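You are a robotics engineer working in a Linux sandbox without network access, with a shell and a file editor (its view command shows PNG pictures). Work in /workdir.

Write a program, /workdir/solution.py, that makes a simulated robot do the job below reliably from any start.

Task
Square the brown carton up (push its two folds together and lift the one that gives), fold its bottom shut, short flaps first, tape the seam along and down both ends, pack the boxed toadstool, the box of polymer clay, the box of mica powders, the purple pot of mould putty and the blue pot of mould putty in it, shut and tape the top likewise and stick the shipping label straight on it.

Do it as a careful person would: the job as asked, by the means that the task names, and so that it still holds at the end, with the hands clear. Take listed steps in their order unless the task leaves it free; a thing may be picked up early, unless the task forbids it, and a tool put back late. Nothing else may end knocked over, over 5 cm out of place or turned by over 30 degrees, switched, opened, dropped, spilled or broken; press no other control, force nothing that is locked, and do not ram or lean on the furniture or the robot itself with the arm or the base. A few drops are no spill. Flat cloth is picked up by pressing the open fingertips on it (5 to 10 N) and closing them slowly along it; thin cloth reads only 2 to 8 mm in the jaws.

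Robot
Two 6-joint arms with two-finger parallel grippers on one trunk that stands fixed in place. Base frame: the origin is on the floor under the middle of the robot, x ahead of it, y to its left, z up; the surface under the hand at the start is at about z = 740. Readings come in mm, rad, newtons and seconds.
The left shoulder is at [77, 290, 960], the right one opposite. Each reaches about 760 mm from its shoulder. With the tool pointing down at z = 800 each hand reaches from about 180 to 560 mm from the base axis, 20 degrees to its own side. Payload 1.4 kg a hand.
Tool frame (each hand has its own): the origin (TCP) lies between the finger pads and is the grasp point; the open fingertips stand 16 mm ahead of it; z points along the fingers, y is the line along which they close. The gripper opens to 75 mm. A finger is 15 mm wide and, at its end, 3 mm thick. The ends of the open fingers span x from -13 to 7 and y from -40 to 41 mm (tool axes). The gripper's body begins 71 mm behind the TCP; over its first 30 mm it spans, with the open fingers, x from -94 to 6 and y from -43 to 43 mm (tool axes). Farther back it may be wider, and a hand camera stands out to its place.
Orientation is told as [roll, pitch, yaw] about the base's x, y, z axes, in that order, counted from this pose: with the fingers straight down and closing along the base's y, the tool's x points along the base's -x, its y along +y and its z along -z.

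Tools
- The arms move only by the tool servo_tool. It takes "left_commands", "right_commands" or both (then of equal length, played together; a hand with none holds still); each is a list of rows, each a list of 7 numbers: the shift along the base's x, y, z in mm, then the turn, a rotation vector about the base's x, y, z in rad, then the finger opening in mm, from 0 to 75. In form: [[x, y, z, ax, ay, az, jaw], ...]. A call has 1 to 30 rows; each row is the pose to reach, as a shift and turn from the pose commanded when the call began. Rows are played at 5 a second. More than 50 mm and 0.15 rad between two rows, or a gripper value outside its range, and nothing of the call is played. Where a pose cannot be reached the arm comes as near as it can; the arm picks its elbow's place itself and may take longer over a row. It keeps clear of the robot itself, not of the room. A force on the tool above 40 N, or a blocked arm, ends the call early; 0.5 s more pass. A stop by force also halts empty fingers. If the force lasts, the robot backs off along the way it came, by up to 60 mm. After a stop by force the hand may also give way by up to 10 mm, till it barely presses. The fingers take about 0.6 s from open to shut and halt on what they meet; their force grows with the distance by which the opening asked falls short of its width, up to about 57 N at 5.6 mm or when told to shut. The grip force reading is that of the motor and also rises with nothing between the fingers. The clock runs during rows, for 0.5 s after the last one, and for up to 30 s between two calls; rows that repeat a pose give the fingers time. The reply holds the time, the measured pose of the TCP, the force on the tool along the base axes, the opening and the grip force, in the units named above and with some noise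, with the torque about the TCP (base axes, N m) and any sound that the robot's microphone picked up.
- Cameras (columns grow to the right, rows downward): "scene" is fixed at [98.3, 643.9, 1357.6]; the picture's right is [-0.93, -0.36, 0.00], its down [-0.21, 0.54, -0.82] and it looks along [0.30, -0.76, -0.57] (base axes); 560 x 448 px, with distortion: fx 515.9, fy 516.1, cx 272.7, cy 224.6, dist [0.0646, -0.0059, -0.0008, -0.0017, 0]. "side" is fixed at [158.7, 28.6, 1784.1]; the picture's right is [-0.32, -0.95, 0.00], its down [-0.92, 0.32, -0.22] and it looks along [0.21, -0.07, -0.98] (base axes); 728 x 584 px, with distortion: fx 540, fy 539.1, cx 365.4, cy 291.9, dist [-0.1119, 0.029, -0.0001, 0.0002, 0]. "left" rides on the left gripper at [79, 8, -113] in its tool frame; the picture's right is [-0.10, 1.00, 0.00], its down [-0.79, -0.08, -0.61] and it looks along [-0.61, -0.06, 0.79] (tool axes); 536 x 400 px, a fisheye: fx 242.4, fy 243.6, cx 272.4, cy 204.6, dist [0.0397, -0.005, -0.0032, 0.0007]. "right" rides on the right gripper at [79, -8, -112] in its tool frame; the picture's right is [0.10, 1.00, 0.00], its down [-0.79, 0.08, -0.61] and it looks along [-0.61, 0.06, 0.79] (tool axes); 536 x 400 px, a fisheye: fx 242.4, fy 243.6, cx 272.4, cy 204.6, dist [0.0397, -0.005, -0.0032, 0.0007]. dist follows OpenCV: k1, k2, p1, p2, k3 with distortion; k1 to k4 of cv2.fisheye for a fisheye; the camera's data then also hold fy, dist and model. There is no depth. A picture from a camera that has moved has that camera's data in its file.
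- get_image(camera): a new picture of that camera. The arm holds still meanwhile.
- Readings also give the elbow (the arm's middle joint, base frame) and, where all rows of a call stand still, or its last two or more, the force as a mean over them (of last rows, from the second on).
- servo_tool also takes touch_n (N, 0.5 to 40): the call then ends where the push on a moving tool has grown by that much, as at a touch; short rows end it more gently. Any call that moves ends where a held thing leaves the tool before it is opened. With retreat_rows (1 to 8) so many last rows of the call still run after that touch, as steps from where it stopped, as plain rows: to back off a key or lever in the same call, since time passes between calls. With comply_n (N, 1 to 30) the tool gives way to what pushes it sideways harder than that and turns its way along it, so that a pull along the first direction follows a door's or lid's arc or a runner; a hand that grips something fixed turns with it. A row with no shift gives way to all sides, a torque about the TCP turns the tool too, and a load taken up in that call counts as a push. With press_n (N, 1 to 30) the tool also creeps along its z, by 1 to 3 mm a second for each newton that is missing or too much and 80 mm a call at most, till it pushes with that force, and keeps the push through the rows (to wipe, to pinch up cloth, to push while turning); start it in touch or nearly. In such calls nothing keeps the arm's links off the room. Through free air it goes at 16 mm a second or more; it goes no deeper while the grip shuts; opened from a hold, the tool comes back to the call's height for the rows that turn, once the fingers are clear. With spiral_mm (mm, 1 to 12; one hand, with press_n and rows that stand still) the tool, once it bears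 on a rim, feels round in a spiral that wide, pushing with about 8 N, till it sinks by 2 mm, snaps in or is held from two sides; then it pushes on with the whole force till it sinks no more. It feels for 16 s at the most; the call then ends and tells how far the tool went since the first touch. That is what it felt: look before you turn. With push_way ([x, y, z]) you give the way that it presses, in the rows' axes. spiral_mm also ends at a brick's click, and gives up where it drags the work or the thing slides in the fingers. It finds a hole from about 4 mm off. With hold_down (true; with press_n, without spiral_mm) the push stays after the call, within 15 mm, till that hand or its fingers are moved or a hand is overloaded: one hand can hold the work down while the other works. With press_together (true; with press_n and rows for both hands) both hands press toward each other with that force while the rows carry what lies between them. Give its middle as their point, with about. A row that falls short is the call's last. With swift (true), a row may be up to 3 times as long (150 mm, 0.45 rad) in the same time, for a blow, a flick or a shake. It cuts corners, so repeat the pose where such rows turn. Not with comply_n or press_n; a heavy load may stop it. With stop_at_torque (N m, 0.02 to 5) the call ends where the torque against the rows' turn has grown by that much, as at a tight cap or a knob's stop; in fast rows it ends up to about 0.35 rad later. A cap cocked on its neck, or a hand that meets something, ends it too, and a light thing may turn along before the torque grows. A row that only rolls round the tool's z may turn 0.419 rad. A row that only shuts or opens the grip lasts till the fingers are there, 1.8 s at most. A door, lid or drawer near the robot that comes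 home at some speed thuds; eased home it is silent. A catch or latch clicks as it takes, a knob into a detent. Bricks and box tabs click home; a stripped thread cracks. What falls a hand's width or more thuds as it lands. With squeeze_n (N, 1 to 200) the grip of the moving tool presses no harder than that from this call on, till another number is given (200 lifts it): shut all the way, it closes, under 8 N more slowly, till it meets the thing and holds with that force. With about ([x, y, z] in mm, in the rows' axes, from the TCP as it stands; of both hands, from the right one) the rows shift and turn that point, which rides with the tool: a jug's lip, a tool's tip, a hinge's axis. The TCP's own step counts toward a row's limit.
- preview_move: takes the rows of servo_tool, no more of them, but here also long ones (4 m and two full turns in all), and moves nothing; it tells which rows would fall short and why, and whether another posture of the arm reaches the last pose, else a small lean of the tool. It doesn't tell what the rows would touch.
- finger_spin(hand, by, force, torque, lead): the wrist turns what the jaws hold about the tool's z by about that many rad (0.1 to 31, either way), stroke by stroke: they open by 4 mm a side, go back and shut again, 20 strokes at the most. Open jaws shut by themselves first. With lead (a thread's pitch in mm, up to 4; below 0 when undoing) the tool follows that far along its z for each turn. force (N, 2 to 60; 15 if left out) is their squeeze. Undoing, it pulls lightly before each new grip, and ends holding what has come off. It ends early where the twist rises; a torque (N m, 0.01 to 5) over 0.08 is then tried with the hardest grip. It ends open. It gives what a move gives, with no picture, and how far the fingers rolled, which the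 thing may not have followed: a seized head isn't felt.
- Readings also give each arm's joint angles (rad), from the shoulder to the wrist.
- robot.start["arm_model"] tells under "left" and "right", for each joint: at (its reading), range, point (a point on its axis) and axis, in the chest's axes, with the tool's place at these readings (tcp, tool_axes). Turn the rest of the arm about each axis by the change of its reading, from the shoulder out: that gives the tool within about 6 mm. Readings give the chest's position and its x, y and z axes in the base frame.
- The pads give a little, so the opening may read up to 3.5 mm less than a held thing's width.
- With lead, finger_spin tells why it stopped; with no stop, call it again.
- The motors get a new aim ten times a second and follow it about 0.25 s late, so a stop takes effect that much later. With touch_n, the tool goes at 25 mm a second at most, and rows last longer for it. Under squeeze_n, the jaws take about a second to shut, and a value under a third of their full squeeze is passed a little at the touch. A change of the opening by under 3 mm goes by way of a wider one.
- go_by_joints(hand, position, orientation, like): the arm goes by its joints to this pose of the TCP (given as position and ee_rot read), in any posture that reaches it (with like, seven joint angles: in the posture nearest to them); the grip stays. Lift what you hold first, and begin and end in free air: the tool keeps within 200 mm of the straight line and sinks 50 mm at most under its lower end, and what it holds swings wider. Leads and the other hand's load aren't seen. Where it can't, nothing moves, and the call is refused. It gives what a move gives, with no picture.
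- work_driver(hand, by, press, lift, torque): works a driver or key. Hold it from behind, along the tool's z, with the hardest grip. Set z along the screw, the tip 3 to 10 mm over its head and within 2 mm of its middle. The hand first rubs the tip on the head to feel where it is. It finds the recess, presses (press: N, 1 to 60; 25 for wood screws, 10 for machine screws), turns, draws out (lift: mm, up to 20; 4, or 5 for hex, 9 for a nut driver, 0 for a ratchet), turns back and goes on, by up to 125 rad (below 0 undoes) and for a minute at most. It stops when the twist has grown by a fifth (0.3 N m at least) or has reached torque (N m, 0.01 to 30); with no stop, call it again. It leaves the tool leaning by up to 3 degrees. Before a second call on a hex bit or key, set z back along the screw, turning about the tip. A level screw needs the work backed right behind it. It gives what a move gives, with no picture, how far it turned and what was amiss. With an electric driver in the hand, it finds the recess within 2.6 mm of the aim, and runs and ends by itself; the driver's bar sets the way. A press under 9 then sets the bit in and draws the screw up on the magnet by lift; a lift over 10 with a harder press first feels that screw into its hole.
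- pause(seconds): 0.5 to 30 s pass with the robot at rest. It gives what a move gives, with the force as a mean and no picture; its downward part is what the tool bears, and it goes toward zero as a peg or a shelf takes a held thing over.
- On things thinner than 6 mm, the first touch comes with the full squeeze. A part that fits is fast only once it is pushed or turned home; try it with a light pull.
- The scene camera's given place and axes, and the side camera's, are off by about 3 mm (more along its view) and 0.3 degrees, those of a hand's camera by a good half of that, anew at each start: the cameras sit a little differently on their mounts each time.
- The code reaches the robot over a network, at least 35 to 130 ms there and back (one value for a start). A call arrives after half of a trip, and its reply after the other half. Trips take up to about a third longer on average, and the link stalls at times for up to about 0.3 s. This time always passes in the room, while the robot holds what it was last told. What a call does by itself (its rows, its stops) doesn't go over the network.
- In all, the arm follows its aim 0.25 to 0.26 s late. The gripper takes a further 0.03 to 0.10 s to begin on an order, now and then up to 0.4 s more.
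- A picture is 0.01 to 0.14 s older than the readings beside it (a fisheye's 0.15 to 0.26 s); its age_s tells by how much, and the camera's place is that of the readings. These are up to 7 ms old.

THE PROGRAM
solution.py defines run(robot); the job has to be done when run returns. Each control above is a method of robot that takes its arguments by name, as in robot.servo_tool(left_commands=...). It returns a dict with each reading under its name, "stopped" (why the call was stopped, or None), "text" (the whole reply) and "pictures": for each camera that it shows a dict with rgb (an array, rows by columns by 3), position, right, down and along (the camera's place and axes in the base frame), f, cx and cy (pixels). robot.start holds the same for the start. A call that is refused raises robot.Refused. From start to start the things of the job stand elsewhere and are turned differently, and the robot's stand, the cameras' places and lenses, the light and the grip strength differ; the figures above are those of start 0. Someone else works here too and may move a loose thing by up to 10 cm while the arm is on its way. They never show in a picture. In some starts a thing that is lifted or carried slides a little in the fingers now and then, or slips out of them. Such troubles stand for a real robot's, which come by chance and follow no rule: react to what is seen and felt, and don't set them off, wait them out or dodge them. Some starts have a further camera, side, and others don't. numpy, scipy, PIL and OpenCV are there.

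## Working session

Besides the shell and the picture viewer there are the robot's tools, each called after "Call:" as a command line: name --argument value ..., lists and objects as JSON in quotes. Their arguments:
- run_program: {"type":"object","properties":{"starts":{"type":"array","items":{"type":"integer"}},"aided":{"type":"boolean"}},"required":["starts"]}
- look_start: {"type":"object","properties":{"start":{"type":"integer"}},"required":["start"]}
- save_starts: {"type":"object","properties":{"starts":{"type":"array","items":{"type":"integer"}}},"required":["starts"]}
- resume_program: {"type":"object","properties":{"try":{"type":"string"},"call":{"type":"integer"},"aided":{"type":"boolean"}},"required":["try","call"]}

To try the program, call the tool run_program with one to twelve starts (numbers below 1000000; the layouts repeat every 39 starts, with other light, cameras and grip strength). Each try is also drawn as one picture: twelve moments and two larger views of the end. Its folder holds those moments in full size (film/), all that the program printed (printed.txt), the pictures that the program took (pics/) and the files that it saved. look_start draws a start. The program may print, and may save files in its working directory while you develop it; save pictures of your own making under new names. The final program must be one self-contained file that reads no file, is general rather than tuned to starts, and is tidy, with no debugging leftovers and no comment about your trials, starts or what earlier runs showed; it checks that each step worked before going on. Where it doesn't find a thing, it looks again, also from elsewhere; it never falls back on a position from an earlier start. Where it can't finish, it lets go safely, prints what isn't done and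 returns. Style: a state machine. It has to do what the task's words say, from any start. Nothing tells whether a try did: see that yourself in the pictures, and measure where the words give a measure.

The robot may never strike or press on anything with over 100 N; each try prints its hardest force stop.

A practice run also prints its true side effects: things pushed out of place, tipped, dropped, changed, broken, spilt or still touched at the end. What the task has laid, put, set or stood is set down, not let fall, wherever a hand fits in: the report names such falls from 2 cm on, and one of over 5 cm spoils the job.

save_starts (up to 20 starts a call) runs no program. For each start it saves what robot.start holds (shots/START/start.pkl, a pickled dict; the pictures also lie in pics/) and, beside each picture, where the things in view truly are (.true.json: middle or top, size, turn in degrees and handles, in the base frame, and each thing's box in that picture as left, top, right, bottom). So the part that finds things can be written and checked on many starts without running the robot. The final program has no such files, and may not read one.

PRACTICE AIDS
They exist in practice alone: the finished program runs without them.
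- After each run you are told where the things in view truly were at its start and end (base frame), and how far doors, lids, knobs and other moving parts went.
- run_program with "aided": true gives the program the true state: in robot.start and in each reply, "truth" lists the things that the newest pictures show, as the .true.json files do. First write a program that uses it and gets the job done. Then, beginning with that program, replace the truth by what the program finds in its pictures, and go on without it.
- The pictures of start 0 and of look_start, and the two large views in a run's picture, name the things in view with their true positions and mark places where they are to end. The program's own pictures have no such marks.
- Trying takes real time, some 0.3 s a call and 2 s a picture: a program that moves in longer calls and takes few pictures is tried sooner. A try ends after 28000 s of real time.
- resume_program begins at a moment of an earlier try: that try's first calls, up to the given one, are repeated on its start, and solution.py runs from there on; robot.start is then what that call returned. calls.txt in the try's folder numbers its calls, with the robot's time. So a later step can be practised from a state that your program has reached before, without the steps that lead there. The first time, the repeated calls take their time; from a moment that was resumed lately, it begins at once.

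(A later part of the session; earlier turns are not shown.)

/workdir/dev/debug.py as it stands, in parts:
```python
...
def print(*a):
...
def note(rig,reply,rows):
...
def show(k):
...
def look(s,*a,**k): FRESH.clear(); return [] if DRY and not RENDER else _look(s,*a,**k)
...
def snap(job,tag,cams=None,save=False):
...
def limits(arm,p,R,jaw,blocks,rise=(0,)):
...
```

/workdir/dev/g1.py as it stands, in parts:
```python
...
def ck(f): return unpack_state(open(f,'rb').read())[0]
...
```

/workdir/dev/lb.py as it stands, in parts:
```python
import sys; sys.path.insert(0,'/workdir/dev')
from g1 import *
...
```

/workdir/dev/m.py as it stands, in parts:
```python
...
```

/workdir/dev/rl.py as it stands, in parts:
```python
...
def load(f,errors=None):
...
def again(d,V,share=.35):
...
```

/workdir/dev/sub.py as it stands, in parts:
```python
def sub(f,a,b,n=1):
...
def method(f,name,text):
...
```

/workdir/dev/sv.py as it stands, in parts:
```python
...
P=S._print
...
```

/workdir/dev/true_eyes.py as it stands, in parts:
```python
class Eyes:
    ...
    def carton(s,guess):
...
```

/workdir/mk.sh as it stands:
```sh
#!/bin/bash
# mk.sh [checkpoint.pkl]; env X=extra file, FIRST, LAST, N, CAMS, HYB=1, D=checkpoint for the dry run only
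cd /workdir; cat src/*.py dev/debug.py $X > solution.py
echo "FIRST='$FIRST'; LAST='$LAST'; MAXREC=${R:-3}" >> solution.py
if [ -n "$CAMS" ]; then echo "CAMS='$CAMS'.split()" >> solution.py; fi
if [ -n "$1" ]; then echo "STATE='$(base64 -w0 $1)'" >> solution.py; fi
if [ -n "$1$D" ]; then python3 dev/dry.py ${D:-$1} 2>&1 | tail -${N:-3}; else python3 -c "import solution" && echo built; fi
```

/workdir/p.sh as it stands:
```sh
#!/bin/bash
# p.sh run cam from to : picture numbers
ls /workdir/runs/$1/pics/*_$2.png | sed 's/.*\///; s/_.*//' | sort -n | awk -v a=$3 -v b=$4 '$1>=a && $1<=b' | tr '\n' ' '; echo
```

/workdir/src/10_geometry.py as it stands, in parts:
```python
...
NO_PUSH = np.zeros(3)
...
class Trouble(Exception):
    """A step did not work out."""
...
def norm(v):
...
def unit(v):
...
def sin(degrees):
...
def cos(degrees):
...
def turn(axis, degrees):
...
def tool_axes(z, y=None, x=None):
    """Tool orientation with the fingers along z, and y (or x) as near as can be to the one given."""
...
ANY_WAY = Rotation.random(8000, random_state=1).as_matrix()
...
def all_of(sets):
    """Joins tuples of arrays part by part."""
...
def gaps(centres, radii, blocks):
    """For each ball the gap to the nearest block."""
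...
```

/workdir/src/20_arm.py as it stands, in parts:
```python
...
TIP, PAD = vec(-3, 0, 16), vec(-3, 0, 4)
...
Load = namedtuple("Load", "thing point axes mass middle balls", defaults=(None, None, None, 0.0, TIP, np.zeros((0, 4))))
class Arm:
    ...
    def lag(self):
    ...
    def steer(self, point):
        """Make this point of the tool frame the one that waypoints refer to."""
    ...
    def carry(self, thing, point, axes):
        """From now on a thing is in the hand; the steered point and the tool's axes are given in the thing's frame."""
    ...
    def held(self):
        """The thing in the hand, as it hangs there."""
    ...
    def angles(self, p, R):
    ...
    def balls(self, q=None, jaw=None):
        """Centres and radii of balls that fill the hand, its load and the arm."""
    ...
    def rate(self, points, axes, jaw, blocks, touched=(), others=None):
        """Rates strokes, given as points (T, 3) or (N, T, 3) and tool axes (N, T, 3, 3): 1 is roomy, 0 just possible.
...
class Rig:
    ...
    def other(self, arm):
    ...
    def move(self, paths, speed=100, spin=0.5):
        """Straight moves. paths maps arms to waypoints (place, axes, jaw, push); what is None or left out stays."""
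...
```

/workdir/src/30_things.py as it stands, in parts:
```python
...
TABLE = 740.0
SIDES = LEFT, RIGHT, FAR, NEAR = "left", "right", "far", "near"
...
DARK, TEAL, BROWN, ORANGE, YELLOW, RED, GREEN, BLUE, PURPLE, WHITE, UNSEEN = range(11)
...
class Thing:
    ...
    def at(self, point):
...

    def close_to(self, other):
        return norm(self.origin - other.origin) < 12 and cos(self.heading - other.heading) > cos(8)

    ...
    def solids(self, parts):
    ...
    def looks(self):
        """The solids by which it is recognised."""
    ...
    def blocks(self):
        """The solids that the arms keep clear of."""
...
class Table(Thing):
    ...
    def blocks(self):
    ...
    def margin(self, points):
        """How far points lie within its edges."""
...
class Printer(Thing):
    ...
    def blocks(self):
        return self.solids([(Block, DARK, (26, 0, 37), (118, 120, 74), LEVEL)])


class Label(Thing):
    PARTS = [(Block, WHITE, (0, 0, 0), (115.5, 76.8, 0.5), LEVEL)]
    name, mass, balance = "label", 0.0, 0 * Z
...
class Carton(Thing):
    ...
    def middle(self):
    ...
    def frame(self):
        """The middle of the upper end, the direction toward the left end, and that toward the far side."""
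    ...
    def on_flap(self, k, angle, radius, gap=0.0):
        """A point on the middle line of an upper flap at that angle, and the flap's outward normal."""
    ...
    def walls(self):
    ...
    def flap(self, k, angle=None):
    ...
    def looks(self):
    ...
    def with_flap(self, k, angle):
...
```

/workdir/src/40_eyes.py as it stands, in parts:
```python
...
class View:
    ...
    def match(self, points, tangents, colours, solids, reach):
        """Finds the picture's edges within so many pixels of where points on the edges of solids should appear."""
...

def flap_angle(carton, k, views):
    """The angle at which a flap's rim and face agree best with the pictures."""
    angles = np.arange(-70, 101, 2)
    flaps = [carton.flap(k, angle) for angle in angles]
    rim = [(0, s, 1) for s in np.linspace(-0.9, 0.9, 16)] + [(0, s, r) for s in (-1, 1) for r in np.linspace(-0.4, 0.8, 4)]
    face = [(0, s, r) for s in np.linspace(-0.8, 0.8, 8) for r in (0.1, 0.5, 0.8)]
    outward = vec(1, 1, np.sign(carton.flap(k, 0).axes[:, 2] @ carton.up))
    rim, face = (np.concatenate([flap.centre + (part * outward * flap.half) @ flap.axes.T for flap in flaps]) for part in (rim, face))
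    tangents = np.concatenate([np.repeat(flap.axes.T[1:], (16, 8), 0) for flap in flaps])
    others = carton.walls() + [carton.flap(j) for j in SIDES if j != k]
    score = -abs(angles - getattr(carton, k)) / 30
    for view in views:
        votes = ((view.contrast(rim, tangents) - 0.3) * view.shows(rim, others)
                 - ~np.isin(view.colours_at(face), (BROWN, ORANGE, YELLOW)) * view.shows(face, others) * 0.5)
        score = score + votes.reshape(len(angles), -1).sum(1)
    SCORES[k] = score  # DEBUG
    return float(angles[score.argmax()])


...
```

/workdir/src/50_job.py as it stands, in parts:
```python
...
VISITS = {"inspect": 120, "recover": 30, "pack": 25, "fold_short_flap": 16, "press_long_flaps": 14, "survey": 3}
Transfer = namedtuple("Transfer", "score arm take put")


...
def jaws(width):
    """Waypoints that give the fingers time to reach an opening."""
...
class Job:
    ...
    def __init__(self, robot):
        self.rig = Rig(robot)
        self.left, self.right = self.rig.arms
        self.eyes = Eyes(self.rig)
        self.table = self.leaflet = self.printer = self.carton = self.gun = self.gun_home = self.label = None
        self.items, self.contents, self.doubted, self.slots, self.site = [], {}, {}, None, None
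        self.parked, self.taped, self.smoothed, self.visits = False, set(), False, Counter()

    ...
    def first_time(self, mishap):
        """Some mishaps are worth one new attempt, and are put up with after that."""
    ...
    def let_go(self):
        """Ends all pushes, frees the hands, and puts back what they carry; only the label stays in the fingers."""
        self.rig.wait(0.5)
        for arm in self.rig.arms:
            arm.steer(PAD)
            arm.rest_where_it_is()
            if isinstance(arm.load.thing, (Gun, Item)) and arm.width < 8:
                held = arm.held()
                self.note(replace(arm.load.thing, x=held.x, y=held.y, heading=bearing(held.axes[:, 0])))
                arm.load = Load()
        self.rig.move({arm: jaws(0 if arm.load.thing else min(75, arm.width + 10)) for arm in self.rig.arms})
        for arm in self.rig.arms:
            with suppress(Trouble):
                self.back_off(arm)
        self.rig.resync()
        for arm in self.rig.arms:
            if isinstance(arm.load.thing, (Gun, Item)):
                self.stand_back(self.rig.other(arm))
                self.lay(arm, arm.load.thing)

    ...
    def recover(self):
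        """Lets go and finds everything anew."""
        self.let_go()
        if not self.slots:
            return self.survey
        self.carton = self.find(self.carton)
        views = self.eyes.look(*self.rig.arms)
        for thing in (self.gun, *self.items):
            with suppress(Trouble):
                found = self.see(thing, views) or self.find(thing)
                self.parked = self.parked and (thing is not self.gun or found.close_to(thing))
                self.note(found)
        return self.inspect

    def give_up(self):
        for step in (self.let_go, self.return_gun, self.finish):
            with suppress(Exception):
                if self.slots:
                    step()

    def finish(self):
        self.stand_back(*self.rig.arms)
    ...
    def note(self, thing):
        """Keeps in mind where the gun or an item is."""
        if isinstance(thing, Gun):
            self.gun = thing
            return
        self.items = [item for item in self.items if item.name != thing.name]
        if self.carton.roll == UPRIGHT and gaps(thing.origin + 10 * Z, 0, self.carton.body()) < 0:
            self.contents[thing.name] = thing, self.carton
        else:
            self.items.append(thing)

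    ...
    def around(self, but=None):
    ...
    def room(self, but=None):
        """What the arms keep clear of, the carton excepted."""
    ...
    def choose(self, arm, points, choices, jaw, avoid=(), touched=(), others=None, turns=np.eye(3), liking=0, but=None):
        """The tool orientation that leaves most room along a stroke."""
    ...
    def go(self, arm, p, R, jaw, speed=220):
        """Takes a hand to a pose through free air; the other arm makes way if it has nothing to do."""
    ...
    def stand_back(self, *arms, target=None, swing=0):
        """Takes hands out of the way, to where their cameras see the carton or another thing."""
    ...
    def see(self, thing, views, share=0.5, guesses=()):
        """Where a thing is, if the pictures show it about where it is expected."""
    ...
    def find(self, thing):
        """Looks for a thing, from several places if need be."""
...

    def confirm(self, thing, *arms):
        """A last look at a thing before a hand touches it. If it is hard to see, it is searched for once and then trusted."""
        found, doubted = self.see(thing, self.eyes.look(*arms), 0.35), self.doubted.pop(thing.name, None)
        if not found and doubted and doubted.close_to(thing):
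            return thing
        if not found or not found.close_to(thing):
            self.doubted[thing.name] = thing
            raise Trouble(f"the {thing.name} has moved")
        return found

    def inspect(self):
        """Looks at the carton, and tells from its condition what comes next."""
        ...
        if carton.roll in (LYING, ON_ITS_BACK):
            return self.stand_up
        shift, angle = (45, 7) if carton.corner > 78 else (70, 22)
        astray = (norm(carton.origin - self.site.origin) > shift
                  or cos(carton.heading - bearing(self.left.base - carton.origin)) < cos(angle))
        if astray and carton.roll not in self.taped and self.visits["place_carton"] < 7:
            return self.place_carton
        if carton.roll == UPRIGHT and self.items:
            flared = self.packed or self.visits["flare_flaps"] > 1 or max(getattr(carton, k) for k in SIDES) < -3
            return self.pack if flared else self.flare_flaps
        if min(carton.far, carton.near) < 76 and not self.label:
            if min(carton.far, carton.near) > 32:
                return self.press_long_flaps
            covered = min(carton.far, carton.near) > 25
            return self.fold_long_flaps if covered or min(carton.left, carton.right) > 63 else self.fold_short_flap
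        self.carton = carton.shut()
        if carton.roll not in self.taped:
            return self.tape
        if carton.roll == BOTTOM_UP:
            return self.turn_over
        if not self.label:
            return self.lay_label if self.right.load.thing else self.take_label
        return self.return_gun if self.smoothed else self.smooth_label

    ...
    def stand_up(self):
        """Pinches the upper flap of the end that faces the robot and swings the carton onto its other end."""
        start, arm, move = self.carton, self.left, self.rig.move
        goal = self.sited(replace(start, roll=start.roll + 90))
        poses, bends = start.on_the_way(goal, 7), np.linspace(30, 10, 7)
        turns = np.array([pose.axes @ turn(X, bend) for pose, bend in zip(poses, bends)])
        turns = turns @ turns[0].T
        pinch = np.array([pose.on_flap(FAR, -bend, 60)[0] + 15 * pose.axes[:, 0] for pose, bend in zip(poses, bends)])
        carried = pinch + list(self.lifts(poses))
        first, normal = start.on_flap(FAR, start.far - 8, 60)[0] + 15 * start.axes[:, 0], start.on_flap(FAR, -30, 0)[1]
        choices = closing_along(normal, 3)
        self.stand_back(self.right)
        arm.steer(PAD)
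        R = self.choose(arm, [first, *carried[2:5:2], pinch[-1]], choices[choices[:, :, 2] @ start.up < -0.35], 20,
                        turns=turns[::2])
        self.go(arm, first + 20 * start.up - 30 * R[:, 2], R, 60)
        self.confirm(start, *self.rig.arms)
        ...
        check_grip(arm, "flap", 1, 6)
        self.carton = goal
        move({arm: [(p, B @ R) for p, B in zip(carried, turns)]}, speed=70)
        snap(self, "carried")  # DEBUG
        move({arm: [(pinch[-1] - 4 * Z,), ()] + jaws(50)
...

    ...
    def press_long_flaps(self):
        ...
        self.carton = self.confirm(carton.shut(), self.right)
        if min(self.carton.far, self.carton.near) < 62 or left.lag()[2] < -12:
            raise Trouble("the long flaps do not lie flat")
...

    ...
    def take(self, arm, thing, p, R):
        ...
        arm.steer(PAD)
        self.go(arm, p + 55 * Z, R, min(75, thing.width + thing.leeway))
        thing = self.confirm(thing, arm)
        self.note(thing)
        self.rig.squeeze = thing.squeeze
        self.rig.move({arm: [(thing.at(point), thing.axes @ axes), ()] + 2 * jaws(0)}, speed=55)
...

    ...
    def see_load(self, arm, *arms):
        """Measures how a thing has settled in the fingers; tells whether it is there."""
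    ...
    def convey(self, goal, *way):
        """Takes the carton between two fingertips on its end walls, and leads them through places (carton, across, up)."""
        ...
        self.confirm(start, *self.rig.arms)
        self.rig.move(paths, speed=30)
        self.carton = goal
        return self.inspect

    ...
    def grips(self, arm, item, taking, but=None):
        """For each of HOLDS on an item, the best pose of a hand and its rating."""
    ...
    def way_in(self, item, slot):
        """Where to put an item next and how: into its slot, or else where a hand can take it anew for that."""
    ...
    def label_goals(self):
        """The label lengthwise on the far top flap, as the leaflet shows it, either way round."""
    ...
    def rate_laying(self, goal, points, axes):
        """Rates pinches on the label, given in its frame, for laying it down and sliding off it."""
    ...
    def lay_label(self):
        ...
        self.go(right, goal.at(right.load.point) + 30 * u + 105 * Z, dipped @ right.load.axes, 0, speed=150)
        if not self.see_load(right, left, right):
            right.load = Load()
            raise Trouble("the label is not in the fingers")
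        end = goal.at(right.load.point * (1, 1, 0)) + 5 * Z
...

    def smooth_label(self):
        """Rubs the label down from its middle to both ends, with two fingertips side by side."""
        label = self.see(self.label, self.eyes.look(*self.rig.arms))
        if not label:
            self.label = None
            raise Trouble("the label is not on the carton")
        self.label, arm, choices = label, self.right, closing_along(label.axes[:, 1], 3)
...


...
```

```bash
cd /workdir && head -6 runs/091_start87/log.txt | cut -c1-250;  sed -n '/^CK [0-9]* turn_over/,$p' runs/091_start87/log.txt | grep -v -E "(recover|find) (clay|toad|pow|purple|blue|gun)" | sed -E 's/ err -//; s/the commanded pose.*//' | cut -c1-170 | head -42; ./p.sh 091_start87 scene 0 2000
```

```text
survey: not everything is to be seen
TROUBLE [('survey', 1450)]  458/580/0% 1261/1403/0% 855/1121/0% 148/342/16% 282/353/0% 357/485/0% 238/417/3% 199/266/2%
0 trouble   l(-1,1,1)w75 r(-1,0,-3)w75 
CK 75 recover t=112
CK 79 survey t=129
survey (390,-129,93) - 0.73 - - - - - - - 
CK 359 turn_over t=631
41 confirm carton r90(429,-99,131)c91[92,82,60,88] guess (0,-2,0,0,-2,8,30,2) 103/141/0% 
turn_over: stopped in row 14 (left hand): the arm was blocked (hand on something outside); 
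TROUBLE [('turn_over', 1966), ('convey', 1952), ('move', 494), ('play', 542)] stopped in rstopped in row 14 (left hand): the arm was blocked (hand on something outside); 
42 trouble   l(0,-1,0)w0 r(0,0,0)w0 
CK 373 recover t=669
43 find carton - guess - err NONE 95/189/4% 
44 find carton - guess - err NONE 95/190/4% 95/190/4% 105/234/18% 
45 find carton - guess - err NONE 92/176/3% 
46 find carton r0(476,-26,137)c91[0,0,0,0] guess (-47,-76,-6,1,90,90,90,90) 90/176/3% 91/189/3% 132/202/7% 
47 find carton - guess - err NONE 129/215/8% 
48 find carton r0(477,-26,136)c92[0,0,-2,0] guess (-1,0,0,-1,0,0,2,0) 129/215/8% 20/155/9% 33/212/14% 31/249/17% 68/202/18% 
56 find carton - guess - err NONE 123/233/11% 
57 find carton - guess - err NONE 125/233/11% 41/201/18% 35/203/22% 62/310/16% 103/257/17% 
58 find carton - guess - err NONE 134/241/11% 
59 find carton - guess - err NONE 133/241/11% 27/190/15% 45/219/15% 41/224/16% 74/226/16% 
60 find carton - guess - err NONE 133/216/8% 
61 find carton r0(477,-26,136)c91[0,0,-2,0] guess (-1,0,0,0,0,0,0,0) 133/216/8% 50/210/12% 33/209/12% 28/251/18% 76/212/18% 
CK 429 stand_up t=749
62 confirm carton r0(475,-27,137)c90[0,0,-2,0] guess (2,1,-1,2,0,0,0,0) 103/170/7% 
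63 carried   l(-2,2,-8)w3 r(1,1,0)w75 
64 find carton r90(416,-111,132)c93[88,88,90,90] guess (14,11,0,-1,-88,-88,-92,-90) 119/180/0% 
CK 445 turn_over t=781
65 confirm carton r90(417,-109,133)c93[80,80,12,94] guess (0,-2,-1,0,10,10,78,-4) 94/154/1% 
66 find carton - guess - err NONE 102/281/1% 
67 find carton r180(485,-53,128)c91[0,0,0,0] guess (-55,-47,5,2,0,0,0,0) 102/283/1% 102/283/1% 185/263/0% 
68 find carton r180(485,-54,129)c91[0,0,0,0] guess (1,0,-1,0,0,0,0,0) 167/214/0% 
CK 471 stand_up t=847
69 confirm carton r180(484,-54,129)c91[0,0,0,0] guess (1,0,0,0,0,0,0,0) 120/174/0% 
stand_up: the left hand has no hold of the flap
TROUBLE [('stand_up', 1616), ('check_grip', 1221)] 
70 trouble   l(0,0,0)w0 r(0,2,-1)w75 
CK 481 recover t=870
71 find carton r180(514,-42,128)c91[0,0,0,0] guess (-29,-12,1,1,0,0,0,0) 180/252/0% 
78 find carton r180(512,-41,128)c91[0,0,0,0] guess (2,-1,0,-1,0,0,0,0) 162/214/0% 
CK 504 stand_up t=898
79 confirm carton r180(504,-47,123)c91[0,0,68,0] guess (8,6,5,0,0,0,-68,0) 89/185/2% 
stand_up: the left hand has no hold of the flap
TROUBLE [('stand_up', 1616), ('check_grip', 1221)] 
80 trouble   l(-1,-1,-1)w0 r(0,-1,-1)w75 
CK 511 recover t=913
81 find carton r180(534,-24,123)c91[0,0,0,0] guess (-23,-17,6,0,0,0,0,0) 143/203/0% 
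000 004 011 102 108 185 196 201 207 227 234 245 251 274 279 302 308 332 337 341 347 358 387 395 402 421 428 435 439 445 452 458 466 472 482 490 500 508 517 530 534 541 547 559 563 569 575 582 594 598 604 610 616 627 631 637 643 649 656 667 671 677 683 689 694 705 709 715 721 727 732 743 747 753 759 765 774 784 
```

```bash
cd /workdir && python3 dev/m.py /tmp/a.png 4 0.75 runs/091_start87/pics/{387,395,402,421,458,466,472,482,490,500,508,530}_scene.png; sed -n 360,374p runs/091_start87/calls.txt | tr '\n' ';'; python3 dev/vw.py 091_89:95:l:f 091_89:97:l:f 091_89:80:l:f; true
```

```text
360 636.6 s servo_tool;361 639.4 s servo_tool;362 646.6 s servo_tool;363 647.6 s pause;364 647.7 s get_image;365 647.8 s get_image;366 647.9 s get_image;367 655.6 s servo_tool;368 662.2 s servo_tool;369 666.1 s servo_tool;370 667.1 s pause;371 667.9 s go_by_joints;372 668.9 s pause;373 669.7 s go_by_joints;374 670.8 s pause;
```

```bash
cd /workdir && cp /tmp/a.png /tmp/c.png; python3 dev/m.py /tmp/b.png 4 0.75 runs/091_start87/pics/{387,395,402,421,458,466,472,482,490,500,508,530}_scene.png
```

```text
(no output)
```

View /tmp/b.png

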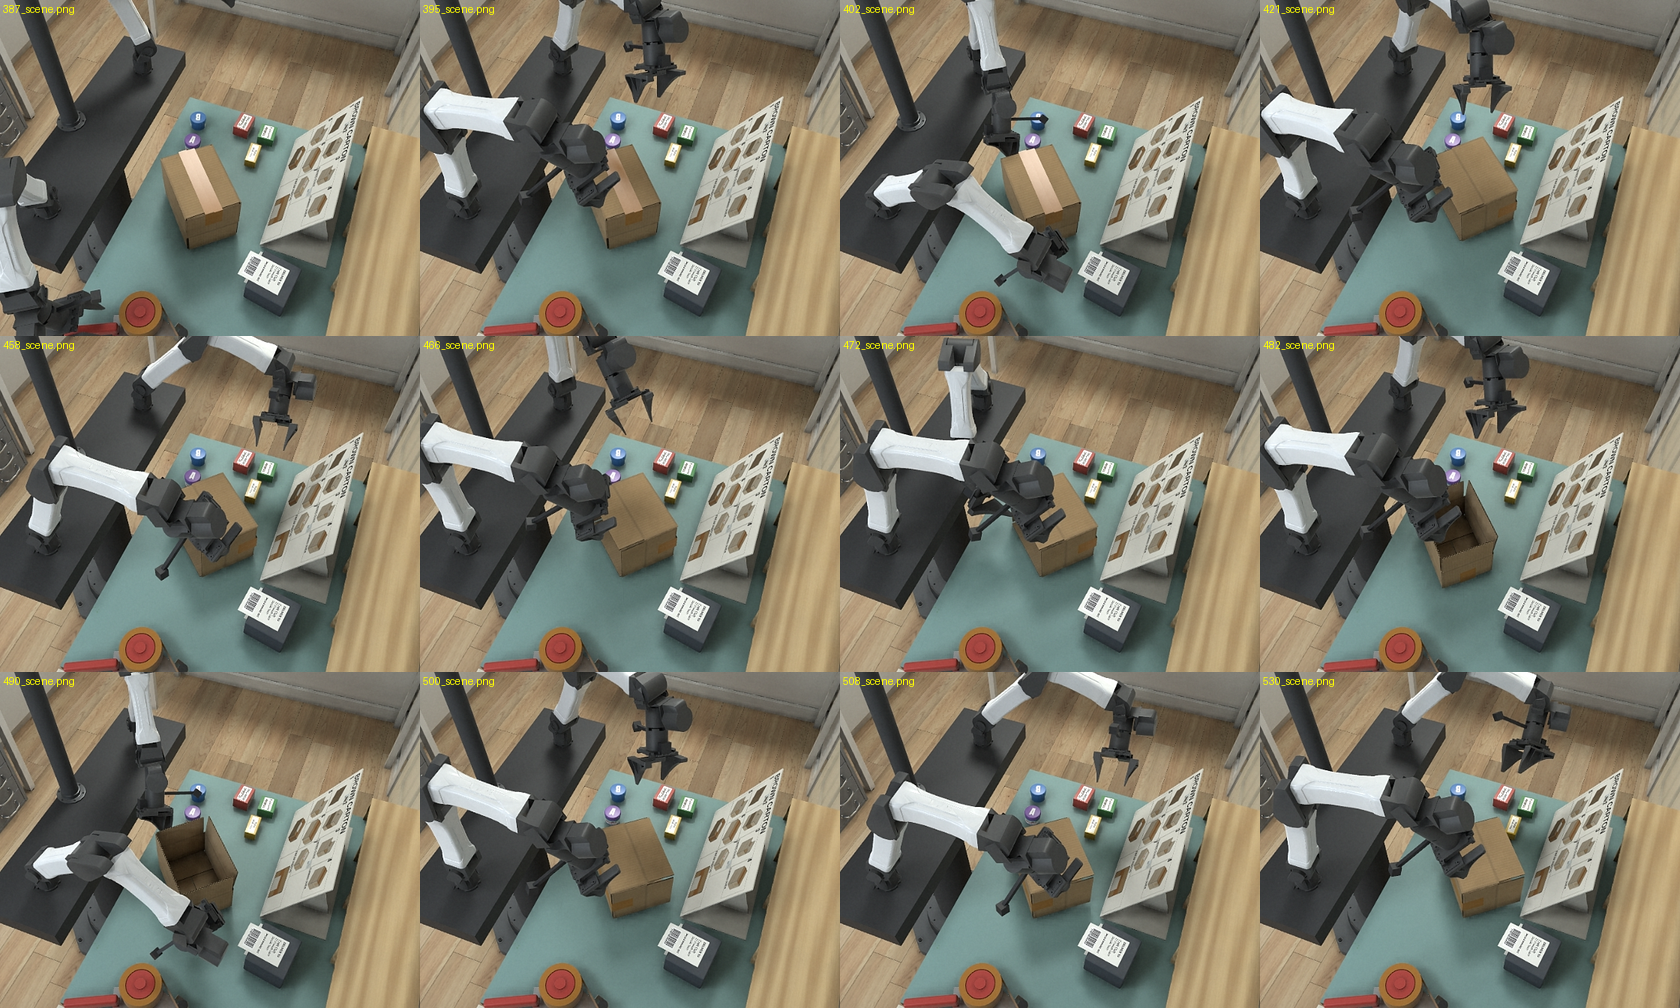

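View /tmp/c.png

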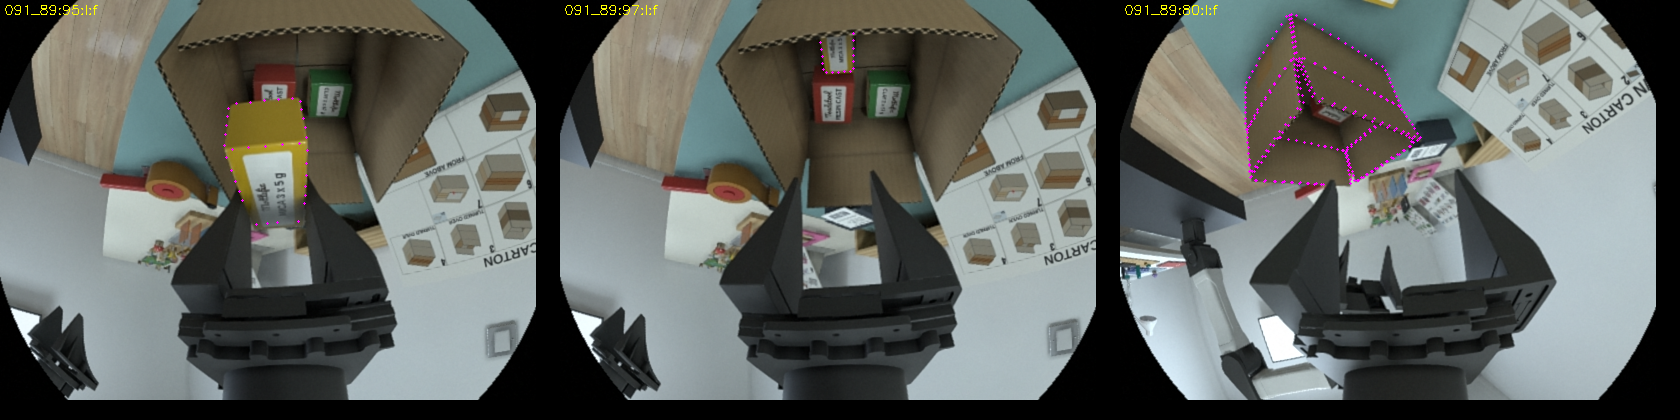

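```bash
cd /workdir && grep -h -A4 "^box of mica" runs/091_start89/log.txt | grep -E "^box|in hand"; cat > /tmp/t.py <<'E'
import sys; sys.path.insert(0,'/workdir/dev')
from g1 import *
j=self=ck('runs/091_start89/ck_524.pkl')
item = next(item for name in self.slots for item in self.items if item.name == name)
(along, across), (top, t, n) = self.slots[item.name], self.carton.frame()
x, y, _ = top + along * t + across * n
slot=replace(item, x=x, y=y, heading=self.carton.heading, level=TABLE + 8)
for a in j.rig.arms: print(a.side,j.grips(a,slot,False,item)[0].max(),j.grips(a,item,True,item)[0].max())
plan, goal = self.way_in(item, slot)
a=plan.arm; a.steer(PAD); p,R=plan.put; print(plan.score,np.array([t,n,Z])@R, np.degrees(a.angles(p,R)))
for h in (0,35,70,110): limits(a,p,R,43,self.carton.looks(),(h,))
E
python3 /tmp/t.py; grep -h -E "^box|pot of" runs/08[5-9]*/log.txt runs/09*/log.txt | sed -E 's/\[.*//' | awk '{print $NF, $(NF-1), $(NF-2)}' | sort -n | head -24 | tr '\n' ';'; grep -c "in the way" runs/08[5-9]*/log.txt runs/09*/log.txt | grep -v :0
```

```text
box of mica powders left 0.06 [433.4 -68.8 780. ] [ 0.4 -0.2 -0.9] [ 0.3 -0.3 -0.9]
  in hand [ 1.4 -2.  -9.6] [ 0.3  1.9 -0.1]
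box of mica powders left 0.06 [433.2 -69.1 780. ] [ 0.4 -0.2 -0.9] [ 0.3 -0.3 -0.9]
  in hand [ 1.1 -2.2 -5. ] [ 0.2  1.9 -0.2]
left -0.07594114226702653 0.9
right 0.14348198647297933 0.6189173025595766
0.06347902091397728 [[ 0.9 -0.  -0.4]
 [ 0.   1.  -0. ]
 [-0.4  0.  -0.9]] [44.5 57.8 67.8 29.4 88.5 -1.8]
   limits ((-0.51), (-8.1), 0, 2, 4, [16.0, 4.0, -121.0, 7.0]) ((0.31), (3.4), 0, 2, 3, [-45.0, -34.0, -55.0, 12.0]) ((0.32), (3.5), 0, 2, 7, [-45.0, -34.0, -55.0, 12.0])
   limits ((-0.54), (-8.6), 35, 2, 4, [16.0, 4.0, -121.0, 7.0]) ((0.62), (5.5), 35, 2, 7, [-8.0, -34.0, -54.0, 12.0]) ((1.2), (10.7), 35, 2, 3, [-8.0, -34.0, -54.0, 12.0])
   limits ((1.06), (16.0), 70, 2, 7, [-83.0, -34.0, -57.0, 12.0]) ((1.22), (19.5), 70, 2, 4, [27.0, 5.0, -121.0, 7.0]) ((4.56), (69.3), 70, 2, 6, [-83.0, 34.0, -57.0, 12.0])
   limits ((2.08), (18.6), 110, 2, 7, [-8.0, -34.0, -54.0, 12.0]) ((3.08), (39.5), 110, 2, 4, [-6.0, -30.0, -76.0, 12.0]) ((5.48), (83.3), 110, 2, 6, [-83.0, 34.0, -57.0, 12.0])
-0.34 right putty;-0.30 right putty;back gun tape;back gun tape;back gun tape;back gun tape;fingers the in;moved has putty;moved has putty;moved has putty;moved has putty;moved has putty;moved has putty;moved has putty;moved has putty;moved has putty;moved has putty;moved has putty;moved has putty;moved has putty;moved has putty;on label the;on label the;on label the;runs/091_start89/log.txt:1
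```

```bash
cd /workdir && for r in 091_start89 091_start114 091_start107; do grep -h -B3 -A4 "flare_flaps: the carton" runs/$r/log.txt | grep -E "carton r|carton -" | sed -E 's/ err -//' | cut -c1-120; echo; done; echo; grep -h -B1 "has moved" runs/088*/log.txt runs/091*/log.txt | grep -E "confirm" | grep -v -E "gun \(33[0-9],-51" | sed -E 's/ err -//' | cut -c1-110
```

```text
47 confirm carton r270(483,-83,138)c91[-2,0,-8,0] guess (-1,1,0,-4,2,0,0,0) 98/187/0% 
48 confirm carton - guess - err NONE 91/254/6% 
50 find carton r270(480,-84,135)c86[0,0,-10,-8] guess (2,2,3,0,0,0,-4,-6) 143/215/0% 
58 confirm carton r270(482,-85,135)c91[-2,0,-10,-8] guess (-1,1,0,-4,2,0,0,0) 113/209/0% 
59 confirm carton - guess - err NONE 100/257/4% 
61 find carton r270(481,-85,132)c87[0,0,-10,-8] guess (1,0,3,0,0,0,-4,-6) 146/219/0% 

42 confirm carton r270(417,-203,123)c89[0,0,2,0] guess (-2,-1,0,-3,2,0,0,0) 142/250/0% 
43 confirm carton r270(422,-226,107)c86[-2,0,2,-4] guess (-7,22,16,0,4,0,-16,-10) 119/294/1% 
45 find carton r270(421,-231,106)c86[-4,0,-2,-2] guess (-6,27,17,1,6,0,-12,-12) 194/273/0% 
57 confirm carton r270(419,-199,126)c88[-2,0,-2,-2] guess (-1,1,0,-2,0,0,2,0) 154/255/0% 
58 confirm carton - guess - err NONE 111/288/1% 
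60 find carton r270(424,-227,107)c86[-4,0,-2,-2] guess (-6,28,18,1,2,0,-12,-12) 200/285/0% 

58 confirm carton r270(483,-182,131)c88[0,-2,-10,0] guess (-1,1,0,-1,0,0,0,0) 117/250/0% 
59 confirm carton - guess - err NONE 100/266/2% 
61 find carton r270(482,-181,126)c87[0,-2,-10,-8] guess (0,0,5,0,0,0,-4,-6) 162/250/0% 


87 confirm purple - guess - err NONE 2/64/73% 
61 confirm clay - guess - err NONE 28/66/11% 
71 confirm clay (498,215,85) guess (-10,-10,-1,0) 48/73/15% 
81 confirm clay (497,214,87) guess (-9,-9,-3,0) 40/71/9% 
103 confirm powders - guess - err NONE 19/64/34% 
85 confirm purple - guess - err NONE 0/43/58% 
48 confirm carton - guess - err NONE 112/317/1% 
62 confirm carton - guess - err NONE 106/321/2% 
48 confirm carton r270(421,-129,119)c90[0,-2,-6,-6] guess (-10,14,12,-1,0,2,-8,-8) 194/348/0% 
86 confirm purple - guess - err NONE 0/35/88% 
122 confirm purple - guess - err NONE 24/59/7% 
138 confirm blue - guess - err NONE 33/69/8% 
76 confirm toadstool - guess - err NONE 5/57/92% 
69 confirm blue - guess - err NONE 22/61/5% 
91 confirm blue - guess - err NONE 22/49/7% 
59 confirm carton - guess - err NONE 100/266/2% 
88 confirm powders - guess - err NONE 0/36/100% 
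72 confirm powders - guess - err NONE 22/64/5% 
43 confirm carton r270(422,-226,107)c86[-2,0,2,-4] guess (-7,22,16,0,4,0,-16,-10) 119/294/1% 
58 confirm carton - guess - err NONE 111/288/1% 
56 confirm toadstool (436,59,151) guess (3,-20,-1,0) 48/60/0% 
73 confirm blue - guess - err NONE 10/60/61% 
48 confirm carton - guess - err NONE 91/254/6% 
59 confirm carton - guess - err NONE 100/257/4% 
125 confirm blue - guess - err NONE 27/53/9% 
67 confirm toadstool - guess - err NONE 17/66/43% 
106 confirm blue - guess - err NONE 28/53/11% 
```

```bash
cd /workdir && cat > /tmp/e.py <<'E'
import sys; sys.path.insert(0,'/workdir/dev')
from sub import *
sub('30','''    def close_to(self, other):
        return norm(self.origin - other.origin) < 12 and cos(self.heading - other.heading) > cos(8)''','''    def close_to(self, other, leeway=1):
        return norm(self.origin - other.origin) < 12 * leeway and cos(self.heading - other.heading) > cos(8 * leeway)''')
sub('50','''    def confirm(self, thing, *arms):''','''    def confirm(self, thing, *arms, leeway=1):''')
sub('50','''        if not found or not found.close_to(thing):
            self.doubted''','''        if not found or not found.close_to(thing, leeway):
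            self.doubted''')
sub('50','''        self.go(arm, p + 55 * Z, R, min(75, thing.width + thing.leeway))
        thing = self.confirm(thing, arm)
        self.note(thing)
''','''        for leeway in (2.5, 1):
            self.go(arm, thing.at(point) + 55 * Z, thing.axes @ axes, min(75, thing.width + thing.leeway))
            expected, thing = thing, self.confirm(thing, arm, leeway=leeway)
            self.note(thing)
            if thing.close_to(expected):
                break
''')
sub('50','''        self.rig.move(paths, speed=30)
        self.carton = goal
''','''        self.carton = goal
        self.rig.move(paths, speed=30)
''')
sub('50','''        if min(self.carton.far, self.carton.near) < 62 or left.lag()[2] < -12:''','''        if any(10 < angle < 62 for angle in (self.carton.far, self.carton.near)) and self.first_time(("flaps", carton.roll)) \\
                or left.lag()[2] < -12:''')
sub('50','''        if any(10 < angle < 62 for angle in (self.carton.far, self.carton.near)) and self.first_time(("flaps", carton.roll)) \\
                or left.lag()[2] < -12:''','''        if any(10 < angle < 62 for angle in (self.carton.far, self.carton.near)) or left.lag()[2] < -12:''')
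sub('50','''            flared = self.packed or self.visits["flare_flaps"] > 1 or max(getattr(carton, k) for k in SIDES) < -3
            return self.pack if flared else self.flare_flaps
''','''            return self.flare_flaps if self.narrow_flaps() and not self.packed and self.visits["flare_flaps"] < 6 else self.pack
''')
method('50','flare_flaps','''    def narrow_flaps(self):
        """Two opposite flaps that do not lean out yet, and have not been pulled twice."""
        return next((pair for pair in ((FAR, NEAR), (LEFT, RIGHT))
                     if self.visits[pair] < 2 and max(getattr(self.carton, k) for k in pair) > -3), None)

    def flare_flaps(self):
        """Pulls opposite flaps apart, which makes room for a hand between them. Both pulls lie on one line."""
        carton, pair, paths, others = self.carton, self.narrow_flaps(), {}, None
        for arm, k in zip((self.right, self.left), pair[::-1]):
            arm.steer(TIP)
            aside, rest = 35 * arm.sign * carton.axes[:, 0] * (k in (FAR, NEAR)), getattr(carton, k)
            (first, _), (touch, _), (last, out) = (carton.on_flap(k, angle, 56, -7) for angle in (rest + 18, rest, -30))
            stroke = np.array([first + 35 * Z, first, last]) + aside
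            R = self.choose(arm, stroke, ANY_WAY, 0, (), carton.with_flap(k, -45).looks(), others, liking=-ANY_WAY[:, 2, 2])
            others = all_of(arm.balls(arm.angles(p, R), 0) for p in stroke)
            self.go(arm, stroke[0], R, 0)
            paths[arm] = [(stroke[1],), (touch + aside,), (stroke[2], None, None, 4 * out + aside / 30), (), (),
                          (stroke[1], None, None, NO_PUSH), (stroke[0],)]
        self.confirm(carton, *self.rig.arms)
        self.visits[pair] += 1
        self.rig.move(paths, speed=40)
        self.carton = carton.with_flap(pair[0], -10).with_flap(pair[1], -10)
        return self.inspect
''')
# fallen things
sub('50','''        self.items, self.contents, self.doubted, self.slots, self.site = [], {}, {}, None, None''','''        self.items, self.fallen, self.contents, self.doubted, self.slots, self.site = [], set(), {}, {}, None, None''')
sub('50','''                arm.load = Load()
        self.rig.move({arm: jaws(0 if''','''                self.fallen.add(held.name)
                arm.load = Load()
        self.rig.move({arm: jaws(0 if''')
sub('50','''                self.note(found)
        return self.inspect
''','''                self.note(found)
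        for item in self.packed:
            if item.name in self.fallen:
                with suppress(Trouble):
                    found = self.find(replace(item, level=TABLE))
                    if gaps(found.origin + 15 * Z, 0, self.around()) > 10:
                        self.note(found)
        self.fallen.clear()
        return self.inspect
''')
sub('50','''        """Lets go and finds everything anew."""''','''        """Lets go and finds everything anew. What has slipped over the carton may have fallen beside it."""''')
sub('50','''        self.items = [item for item in self.items if item.name != thing.name]
''','''        self.items = [item for item in self.items if item.name != thing.name]
        self.contents.pop(thing.name, None)
''')
sub('50','''Transfer = namedtuple("Transfer", "score arm take put")''','''Transfer = namedtuple("Transfer", "score arm take put")
Pinch = namedtuple("Pinch", "score stroke axes point hanging")''')
method('50','take_label','''    def plan_pinch(self, label):
        """The pinch on the label's free end that leaves most room, both at the printer and on the carton."""
        yaw, pitch, side = np.mgrid[-75:76:5, 5:30:4, -1:2:2].reshape(3, -1)
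        axes, hanging = (np.array([tool_axes(turn(Z, a) @ turn(Y, b) @ X, y=s * Z) for a, b, s in zip(yaw, slope, side)])
                         for slope in (pitch, 0 * pitch))
        depth = -44 + 3 * min(self.visits["pinch"], 2) + pitch / 12 - 3 * abs(sin(yaw))
        points = np.column_stack([depth, -14 * sin(yaw), 0 * yaw])
        strokes = label.at(np.stack([points - 45 * axes[:, :, 2] * (1, 1, 0), points, points + 80 * Z], 1))
        self.right.steer(TIP)
        score = np.minimum(self.right.rate(strokes, label.axes @ axes[:, None], 50, self.room(self.printer) + self.carton.blocks()),
                           np.max([self.rate_laying(goal, points, hanging) for goal in self.label_goals()], 0))
        best = (np.minimum(score, 0.7) - abs(yaw) / 200 - abs(pitch - 20) / 100).argmax()
        print("  label %.2f" % score[best], yaw[best], pitch[best], side[best], show(self.carton))  # DEBUG
        return Pinch(score[best], strokes[best], label.axes @ axes[best], points[best], hanging[best])

    def make_room(self):
        """Moves the carton to where it leaves the hand most room at the printer."""
        start, scores = self.carton, {}
        _, t, n = start.frame()
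        for along, across in ((45, 0), (80, 0), (45, -40), (80, -40), (45, 30), (80, 30)):
            x, y, _ = start.origin + along * t + across * n
            self.carton = replace(start, x=x, y=y)
            corners = np.concatenate([wall.corners() for wall in self.carton.walls()])
            if gaps(corners, 0, self.around()).min() > 20 and self.table.margin(corners).min() > 0:
                with suppress(Trouble):
                    scores[self.carton] = min(self.plan_pinch(self.printer.label()).score, 0.7)
        self.carton, goal, up = start, max(scores, key=scores.get, default=None), start.middle[2] - TABLE + 15
        return self.convey(goal, (start, 0, up), (start, 0, up + 8), (goal, 0, up + 8), (goal, 0, up)) if goal else self.take_label

    def take_label(self):
        """Pinches the label's free end and peels it off the printer. The pinch itself may set off the stop on force."""
        arm = self.right
        printer = self.printer = self.find(self.printer)
        pinch = self.plan_pinch(printer.label())
        if pinch.score < 0.1 and self.visits["make_room"] < 2:
            return self.make_room
        self.stand_back(self.left)
        self.go(arm, pinch.stroke[0], pinch.axes, 50)
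        p = pinch.stroke[1] + self.confirm(printer, arm).origin - printer.origin
        self.rig.move({arm: [(p,), ()]}, speed=35)
        self.visits["pinch"] += 1
        with suppress(Trouble):
            self.rig.move({arm: jaws(0)})
        arm.carry(printer.label(), pinch.point, pinch.hanging)
        self.rig.move({arm: jaws(0) + [(p + 90 * Z, pinch.axes)]}, speed=35)
        snap(self, "peeled", ("right", "scene"))  # DEBUG
        return self.lay_label
''')
sub('30','''        return self.solids([(Block, DARK, (26, 0, 37), (118, 120, 74), LEVEL)])
''','''        return self.solids([(Block, DARK, (26, 0, 37), (118, 120, 74), LEVEL)])

    def label(self):
        return Label(self.x, self.y, self.heading, TABLE + 75)
''')
sub('50','''        if not self.see_load(right, left, right):
            right.load = Load()
            raise Trouble("the label is not in the fingers")''','''        if not self.see_load(right, left, right) and self.see(self.printer, self.eyes.look(left), 0.6):
            right.load = Load()
            raise Trouble("the label is still on the printer")''')
sub('50','''        label = self.see(self.label, self.eyes.look(*self.rig.arms))
        if not label:
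            self.label = None
''','''        for swing, share in ((0, 0.5), (35, 0.45), (-25, 0.4)):
            self.stand_back(*self.rig.arms, swing=swing)
            label = self.see(self.label, self.eyes.look(*self.rig.arms), share, self.label_goals()[:bool(swing)])
            if label:
                break
        else:
            self.label = None
''')
E
python3 /tmp/e.py && cat dev/dry.py && echo "Job.fallen=set()" >> dev/debug.py && time N=14 D=runs/091_start78/ck_719.pkl ./mk.sh | cut -c1-150; N=14 D=runs/091_start91/ck_843.pkl ./mk.sh | cut -c1-150
```

```text
import os; os.environ['OMP_NUM_THREADS']=os.environ['OPENBLAS_NUM_THREADS']='1'
import sys,pickle,numpy as np,time,base64
sys.path.insert(0,'/workdir'); import solution as S
class Fake:
    class Refused(Exception): pass
    def __init__(s):
        s.start=pickle.load(open(f'/workdir/shots/1/start.pkl','rb')); s.r=dict(s.start); s.r['text']='heard: rip'
        s.ch={}; s.cmd={}; s.q={}
        for d in S.unpack_state(base64.b64decode(S.STATE),None)[0].rig.arms: s.ch[d.side]=d.nominal; s.cmd[d.side]=d.sent; s.r[d.side+"_joint angles"]=np.insert(d.q,2,0)
    def servo_tool(s,**k):
        for a in s.ch:
            if a+'_commands' in k:
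                p,R=s.cmd[a]; arm=getattr(S.JOB[0],a)
                for row in k[a+'_commands']:
                    s.cmd[a]=(p+row[:3],S.rot(row[3:6])@R)
                s.q[a]=arm.aim-arm.offset-arm.FLEX*sum(arm.torques(arm.aim,arm.push))
                s.r[a+'_joint angles']=np.insert(s.q[a],2,0); s.r[a+'_grip_width']=row[6]; s.r[a+'_position']=s.cmd[a][0]
                s.r[a+'_ee_rot']=S.Rotation.from_matrix(s.cmd[a][1]@S.DOWN).as_euler('xyz'); n=len(k[a+'_commands'])
        s.r['time']+=n/5+.5
        return dict(s.r)
    def pause(s,seconds): s.r['time']+=seconds; return dict(s.r)
    def get_image(s,camera):
        j=S.JOB[0]; c=j.eyes.cameras[camera]; v=S.View.__new__(S.View); v.p,R=c.place(c.arm and c.arm.true_angles(),0*c.error)
        things=[j.table,j.carton,*j.things(),*j.packed]+[j.label]*bool(j.label) if j.slots else s.world
        for a in j.rig.arms:
            if a.load.thing:
                p,M=a.pose(); M=M@a.load.axes.T; x,y,z=p-M@a.load.point; things.append(S.replace(a.load.thing,x=x,y=y,level=z,heading=0,posture=M))
        col=v.cast(c.grid.reshape(-1,3)@R.T,[b for t in things for b in t.looks()])[0].reshape(c.grid.shape[:2])
        pal=np.array([np.exp([S.TINTS.get(k,[(0,0)])[0][0],0,S.TINTS.get(k,[(0,0)])[0][1]])*{S.WHITE:200,S.DARK:40,S.UNSEEN:60}.get(k,105)-8 for k in range(11)])
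        return dict(pictures={camera:dict(rgb=S.cv2.resize(np.uint8(pal[col]),c.shape))})
    def preview_move(s,**k): return dict(s.r)
    def go_by_joints(s,**k): return dict(s.r)
files=[os.path.abspath(f) for f in sys.argv[1:]]; os.makedirs('/tmp/dry',exist_ok=True); os.chdir('/tmp/dry'); S.DRY=True; S.check_grip=lambda *a:0
for ck in files:
    print('==',ck[9:]); S.STATE=base64.b64encode(open(ck,'rb').read()); f=Fake()
    if os.environ.get('RENDER'):
        S.RENDER=True; st=S.unpack_state(open(ck,'rb').read(),S.Counted(f,0,{})); j=st[0]
        if os.environ['RENDER']=='2':
            f.world=[j.table,j.carton,*j.things()]; S.STATE=base64.b64encode(S.pack_state((S.Job(j.rig.robot),'survey',0,{},0)))
    t=time.time(); S.run(f); print('time %d cpu %d'%(f.r['time'],time.time()-t))
  label -0.76 35 21 -1 r270(405,-169,128)c87[90,90,90,90]
CK 721 make_room t=3
  label 0.22 35 21 -1 r270(401,-115,128)c87[90,90,90,90]
  label 0.33 -15 25 1 r270(379,-87,128)c87[90,90,90,90]
CK 729 take_label t=29
  label 0.33 -15 25 1 r270(379,-87,128)c87[90,90,90,90]
CK 738 lay_label t=52
  in hand [0. 0. 0.] [0. 0. 0.]
CK 750 smooth_label t=85
CK 770 return_gun t=161
CK 778 finish t=178
CK 779 None t=180
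The job is done.
time 180 cpu 9
CK 847 make_room t=9
  label 0.43 65 25 -1 r270(453,-48,139)c87[90,90,90,90]
  label 0.49 65 21 -1 r270(472,-25,139)c87[90,90,90,90]
  label 0.69 50 21 -1 r270(446,-2,139)c87[90,90,90,90]
CK 857 take_label t=46
  label 0.69 50 21 -1 r270(446,-2,139)c87[90,90,90,90]
CK 869 lay_label t=74
  in hand [0. 0. 0.] [0. 0. 0.]
CK 879 smooth_label t=106
CK 901 return_gun t=192
CK 909 finish t=211
CK 912 None t=219
The job is done.
time 219 cpu 7
real	0m9.918s
user	0m9.108s
sys	0m0.809s
```

```bash
cd /workdir && cat > /tmp/e.py <<'E'
import sys; sys.path.insert(0,'/workdir/dev')
from sub import *
sub('50','((45, 0), (80, 0), (45, -40), (80, -40), (45, 30), (80, 30))','((45, 0), (45, 30), (45, -40), (80, 0), (80, 30), (80, -40), (80, 55))')
E
python3 /tmp/e.py; ./mk.sh; cat > /tmp/t.py <<'E'
import sys,glob,re; sys.path.insert(0,'/workdir/dev')
from rl import *
for run in ('091_start78','091_start91','091_start79','091_start82'):
    ns=[l.split()[0] for l in open(f'runs/{run}/log.txt') if ' find printer' in l][:4]
    for n in ns:
        d,V=load(f'runs/{run}/v{int(n):03d}.pkl'); g,s=again(d,[v for v in V if v.camera.name=='scene'],.6); P(run,n,bool(g),s,end=' | ')
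    P()
E
python3 /tmp/t.py
cat > /tmp/t2.py <<'E'
import sys,glob,re,pickle; sys.path.insert(0,'/workdir/dev')
from rl import *
import inspect
src=inspect.getsource(S.flap_angle).replace('def flap_angle','def fa2').replace("score = score + votes.reshape(len(angles), -1).sum(1)","""facing = np.array([abs(flap.axes[:, 0] @ unit(flap.centre - view.p)) for flap in flaps])
        votes = votes.reshape(len(angles), -1).sum(1)
        score = score + np.minimum(votes, votes * np.minimum(facing / 0.1, 1) ** 2)""")
exec(src,S.__dict__)
out=[]
for run in sorted(glob.glob('runs/08[57]_*'))[int(sys.argv[1])::2]:
    for l in list(l for l in open(run+'/log.txt') if re.match(r'\d+ (find|confirm) carton r(90|270)',l))[::3]:
        d,V=load(f'{run}/v{int(l.split()[0]):03d}.pkl')
        if not(d['truth'] and d['got']) or d['guess'].roll!=d['got'].roll: continue
        for side in (1,0):
            W=[v for v in V if side or v.camera.name!='side']; row=[]
            for f in (S.flap_angle,S.fa2):
                c=replace(d['got'],**{k:getattr(d['guess'],k) for k in SIDES})
                for k in (FAR,NEAR,LEFT,RIGHT): c=c.with_flap(k,f(c,k,W))
                row.append([getattr(c,k)-getattr(d['truth'],k) for k in SIDES])
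            out.append((side,'find' in l,row))
pickle.dump(out,open(f'/tmp/fa{sys.argv[1]}.pkl','wb'))
E
(timeout 400 python3 /tmp/t2.py 0 & timeout 400 python3 /tmp/t2.py 1; wait); python3 -c "
import pickle,numpy as np
o=sum([pickle.load(open(f'/tmp/fa{i}.pkl','rb')) for i in (0,1)],[])
for s in (1,0):
  for f in (1,0):
    a=abs(np.array([r for x,y,r in o if x==s and y==f])); print(s,f,len(a),(a>12).sum(0).tolist(),(a>30).sum(0).tolist())
"
```

```text
built
091_start78 121 True 104/106/0% | 091_start78 127 False 39/106/12% | 091_start78 128 False 39/106/12% | 091_start78 129 False 38/106/11% | 
091_start91 148 True 101/106/0% | 091_start91 156 False 37/106/4% | 091_start91 157 False 37/106/4% | 091_start91 158 False 38/106/5% | 
091_start79 119 True 69/74/0% | 
091_start82 117 True 94/102/0% | 
1 1 177 [[0, 0, 2, 3], [0, 0, 1, 2]] [[0, 0, 1, 1], [0, 0, 0, 0]]
1 0 130 [[7, 0, 5, 2], [5, 0, 6, 2]] [[4, 0, 2, 0], [2, 0, 1, 0]]
0 1 177 [[0, 1, 4, 6], [0, 0, 2, 5]] [[0, 0, 2, 3], [0, 0, 0, 1]]
0 0 130 [[5, 2, 10, 6], [3, 1, 11, 6]] [[2, 2, 8, 3], [0, 1, 5, 3]]
```

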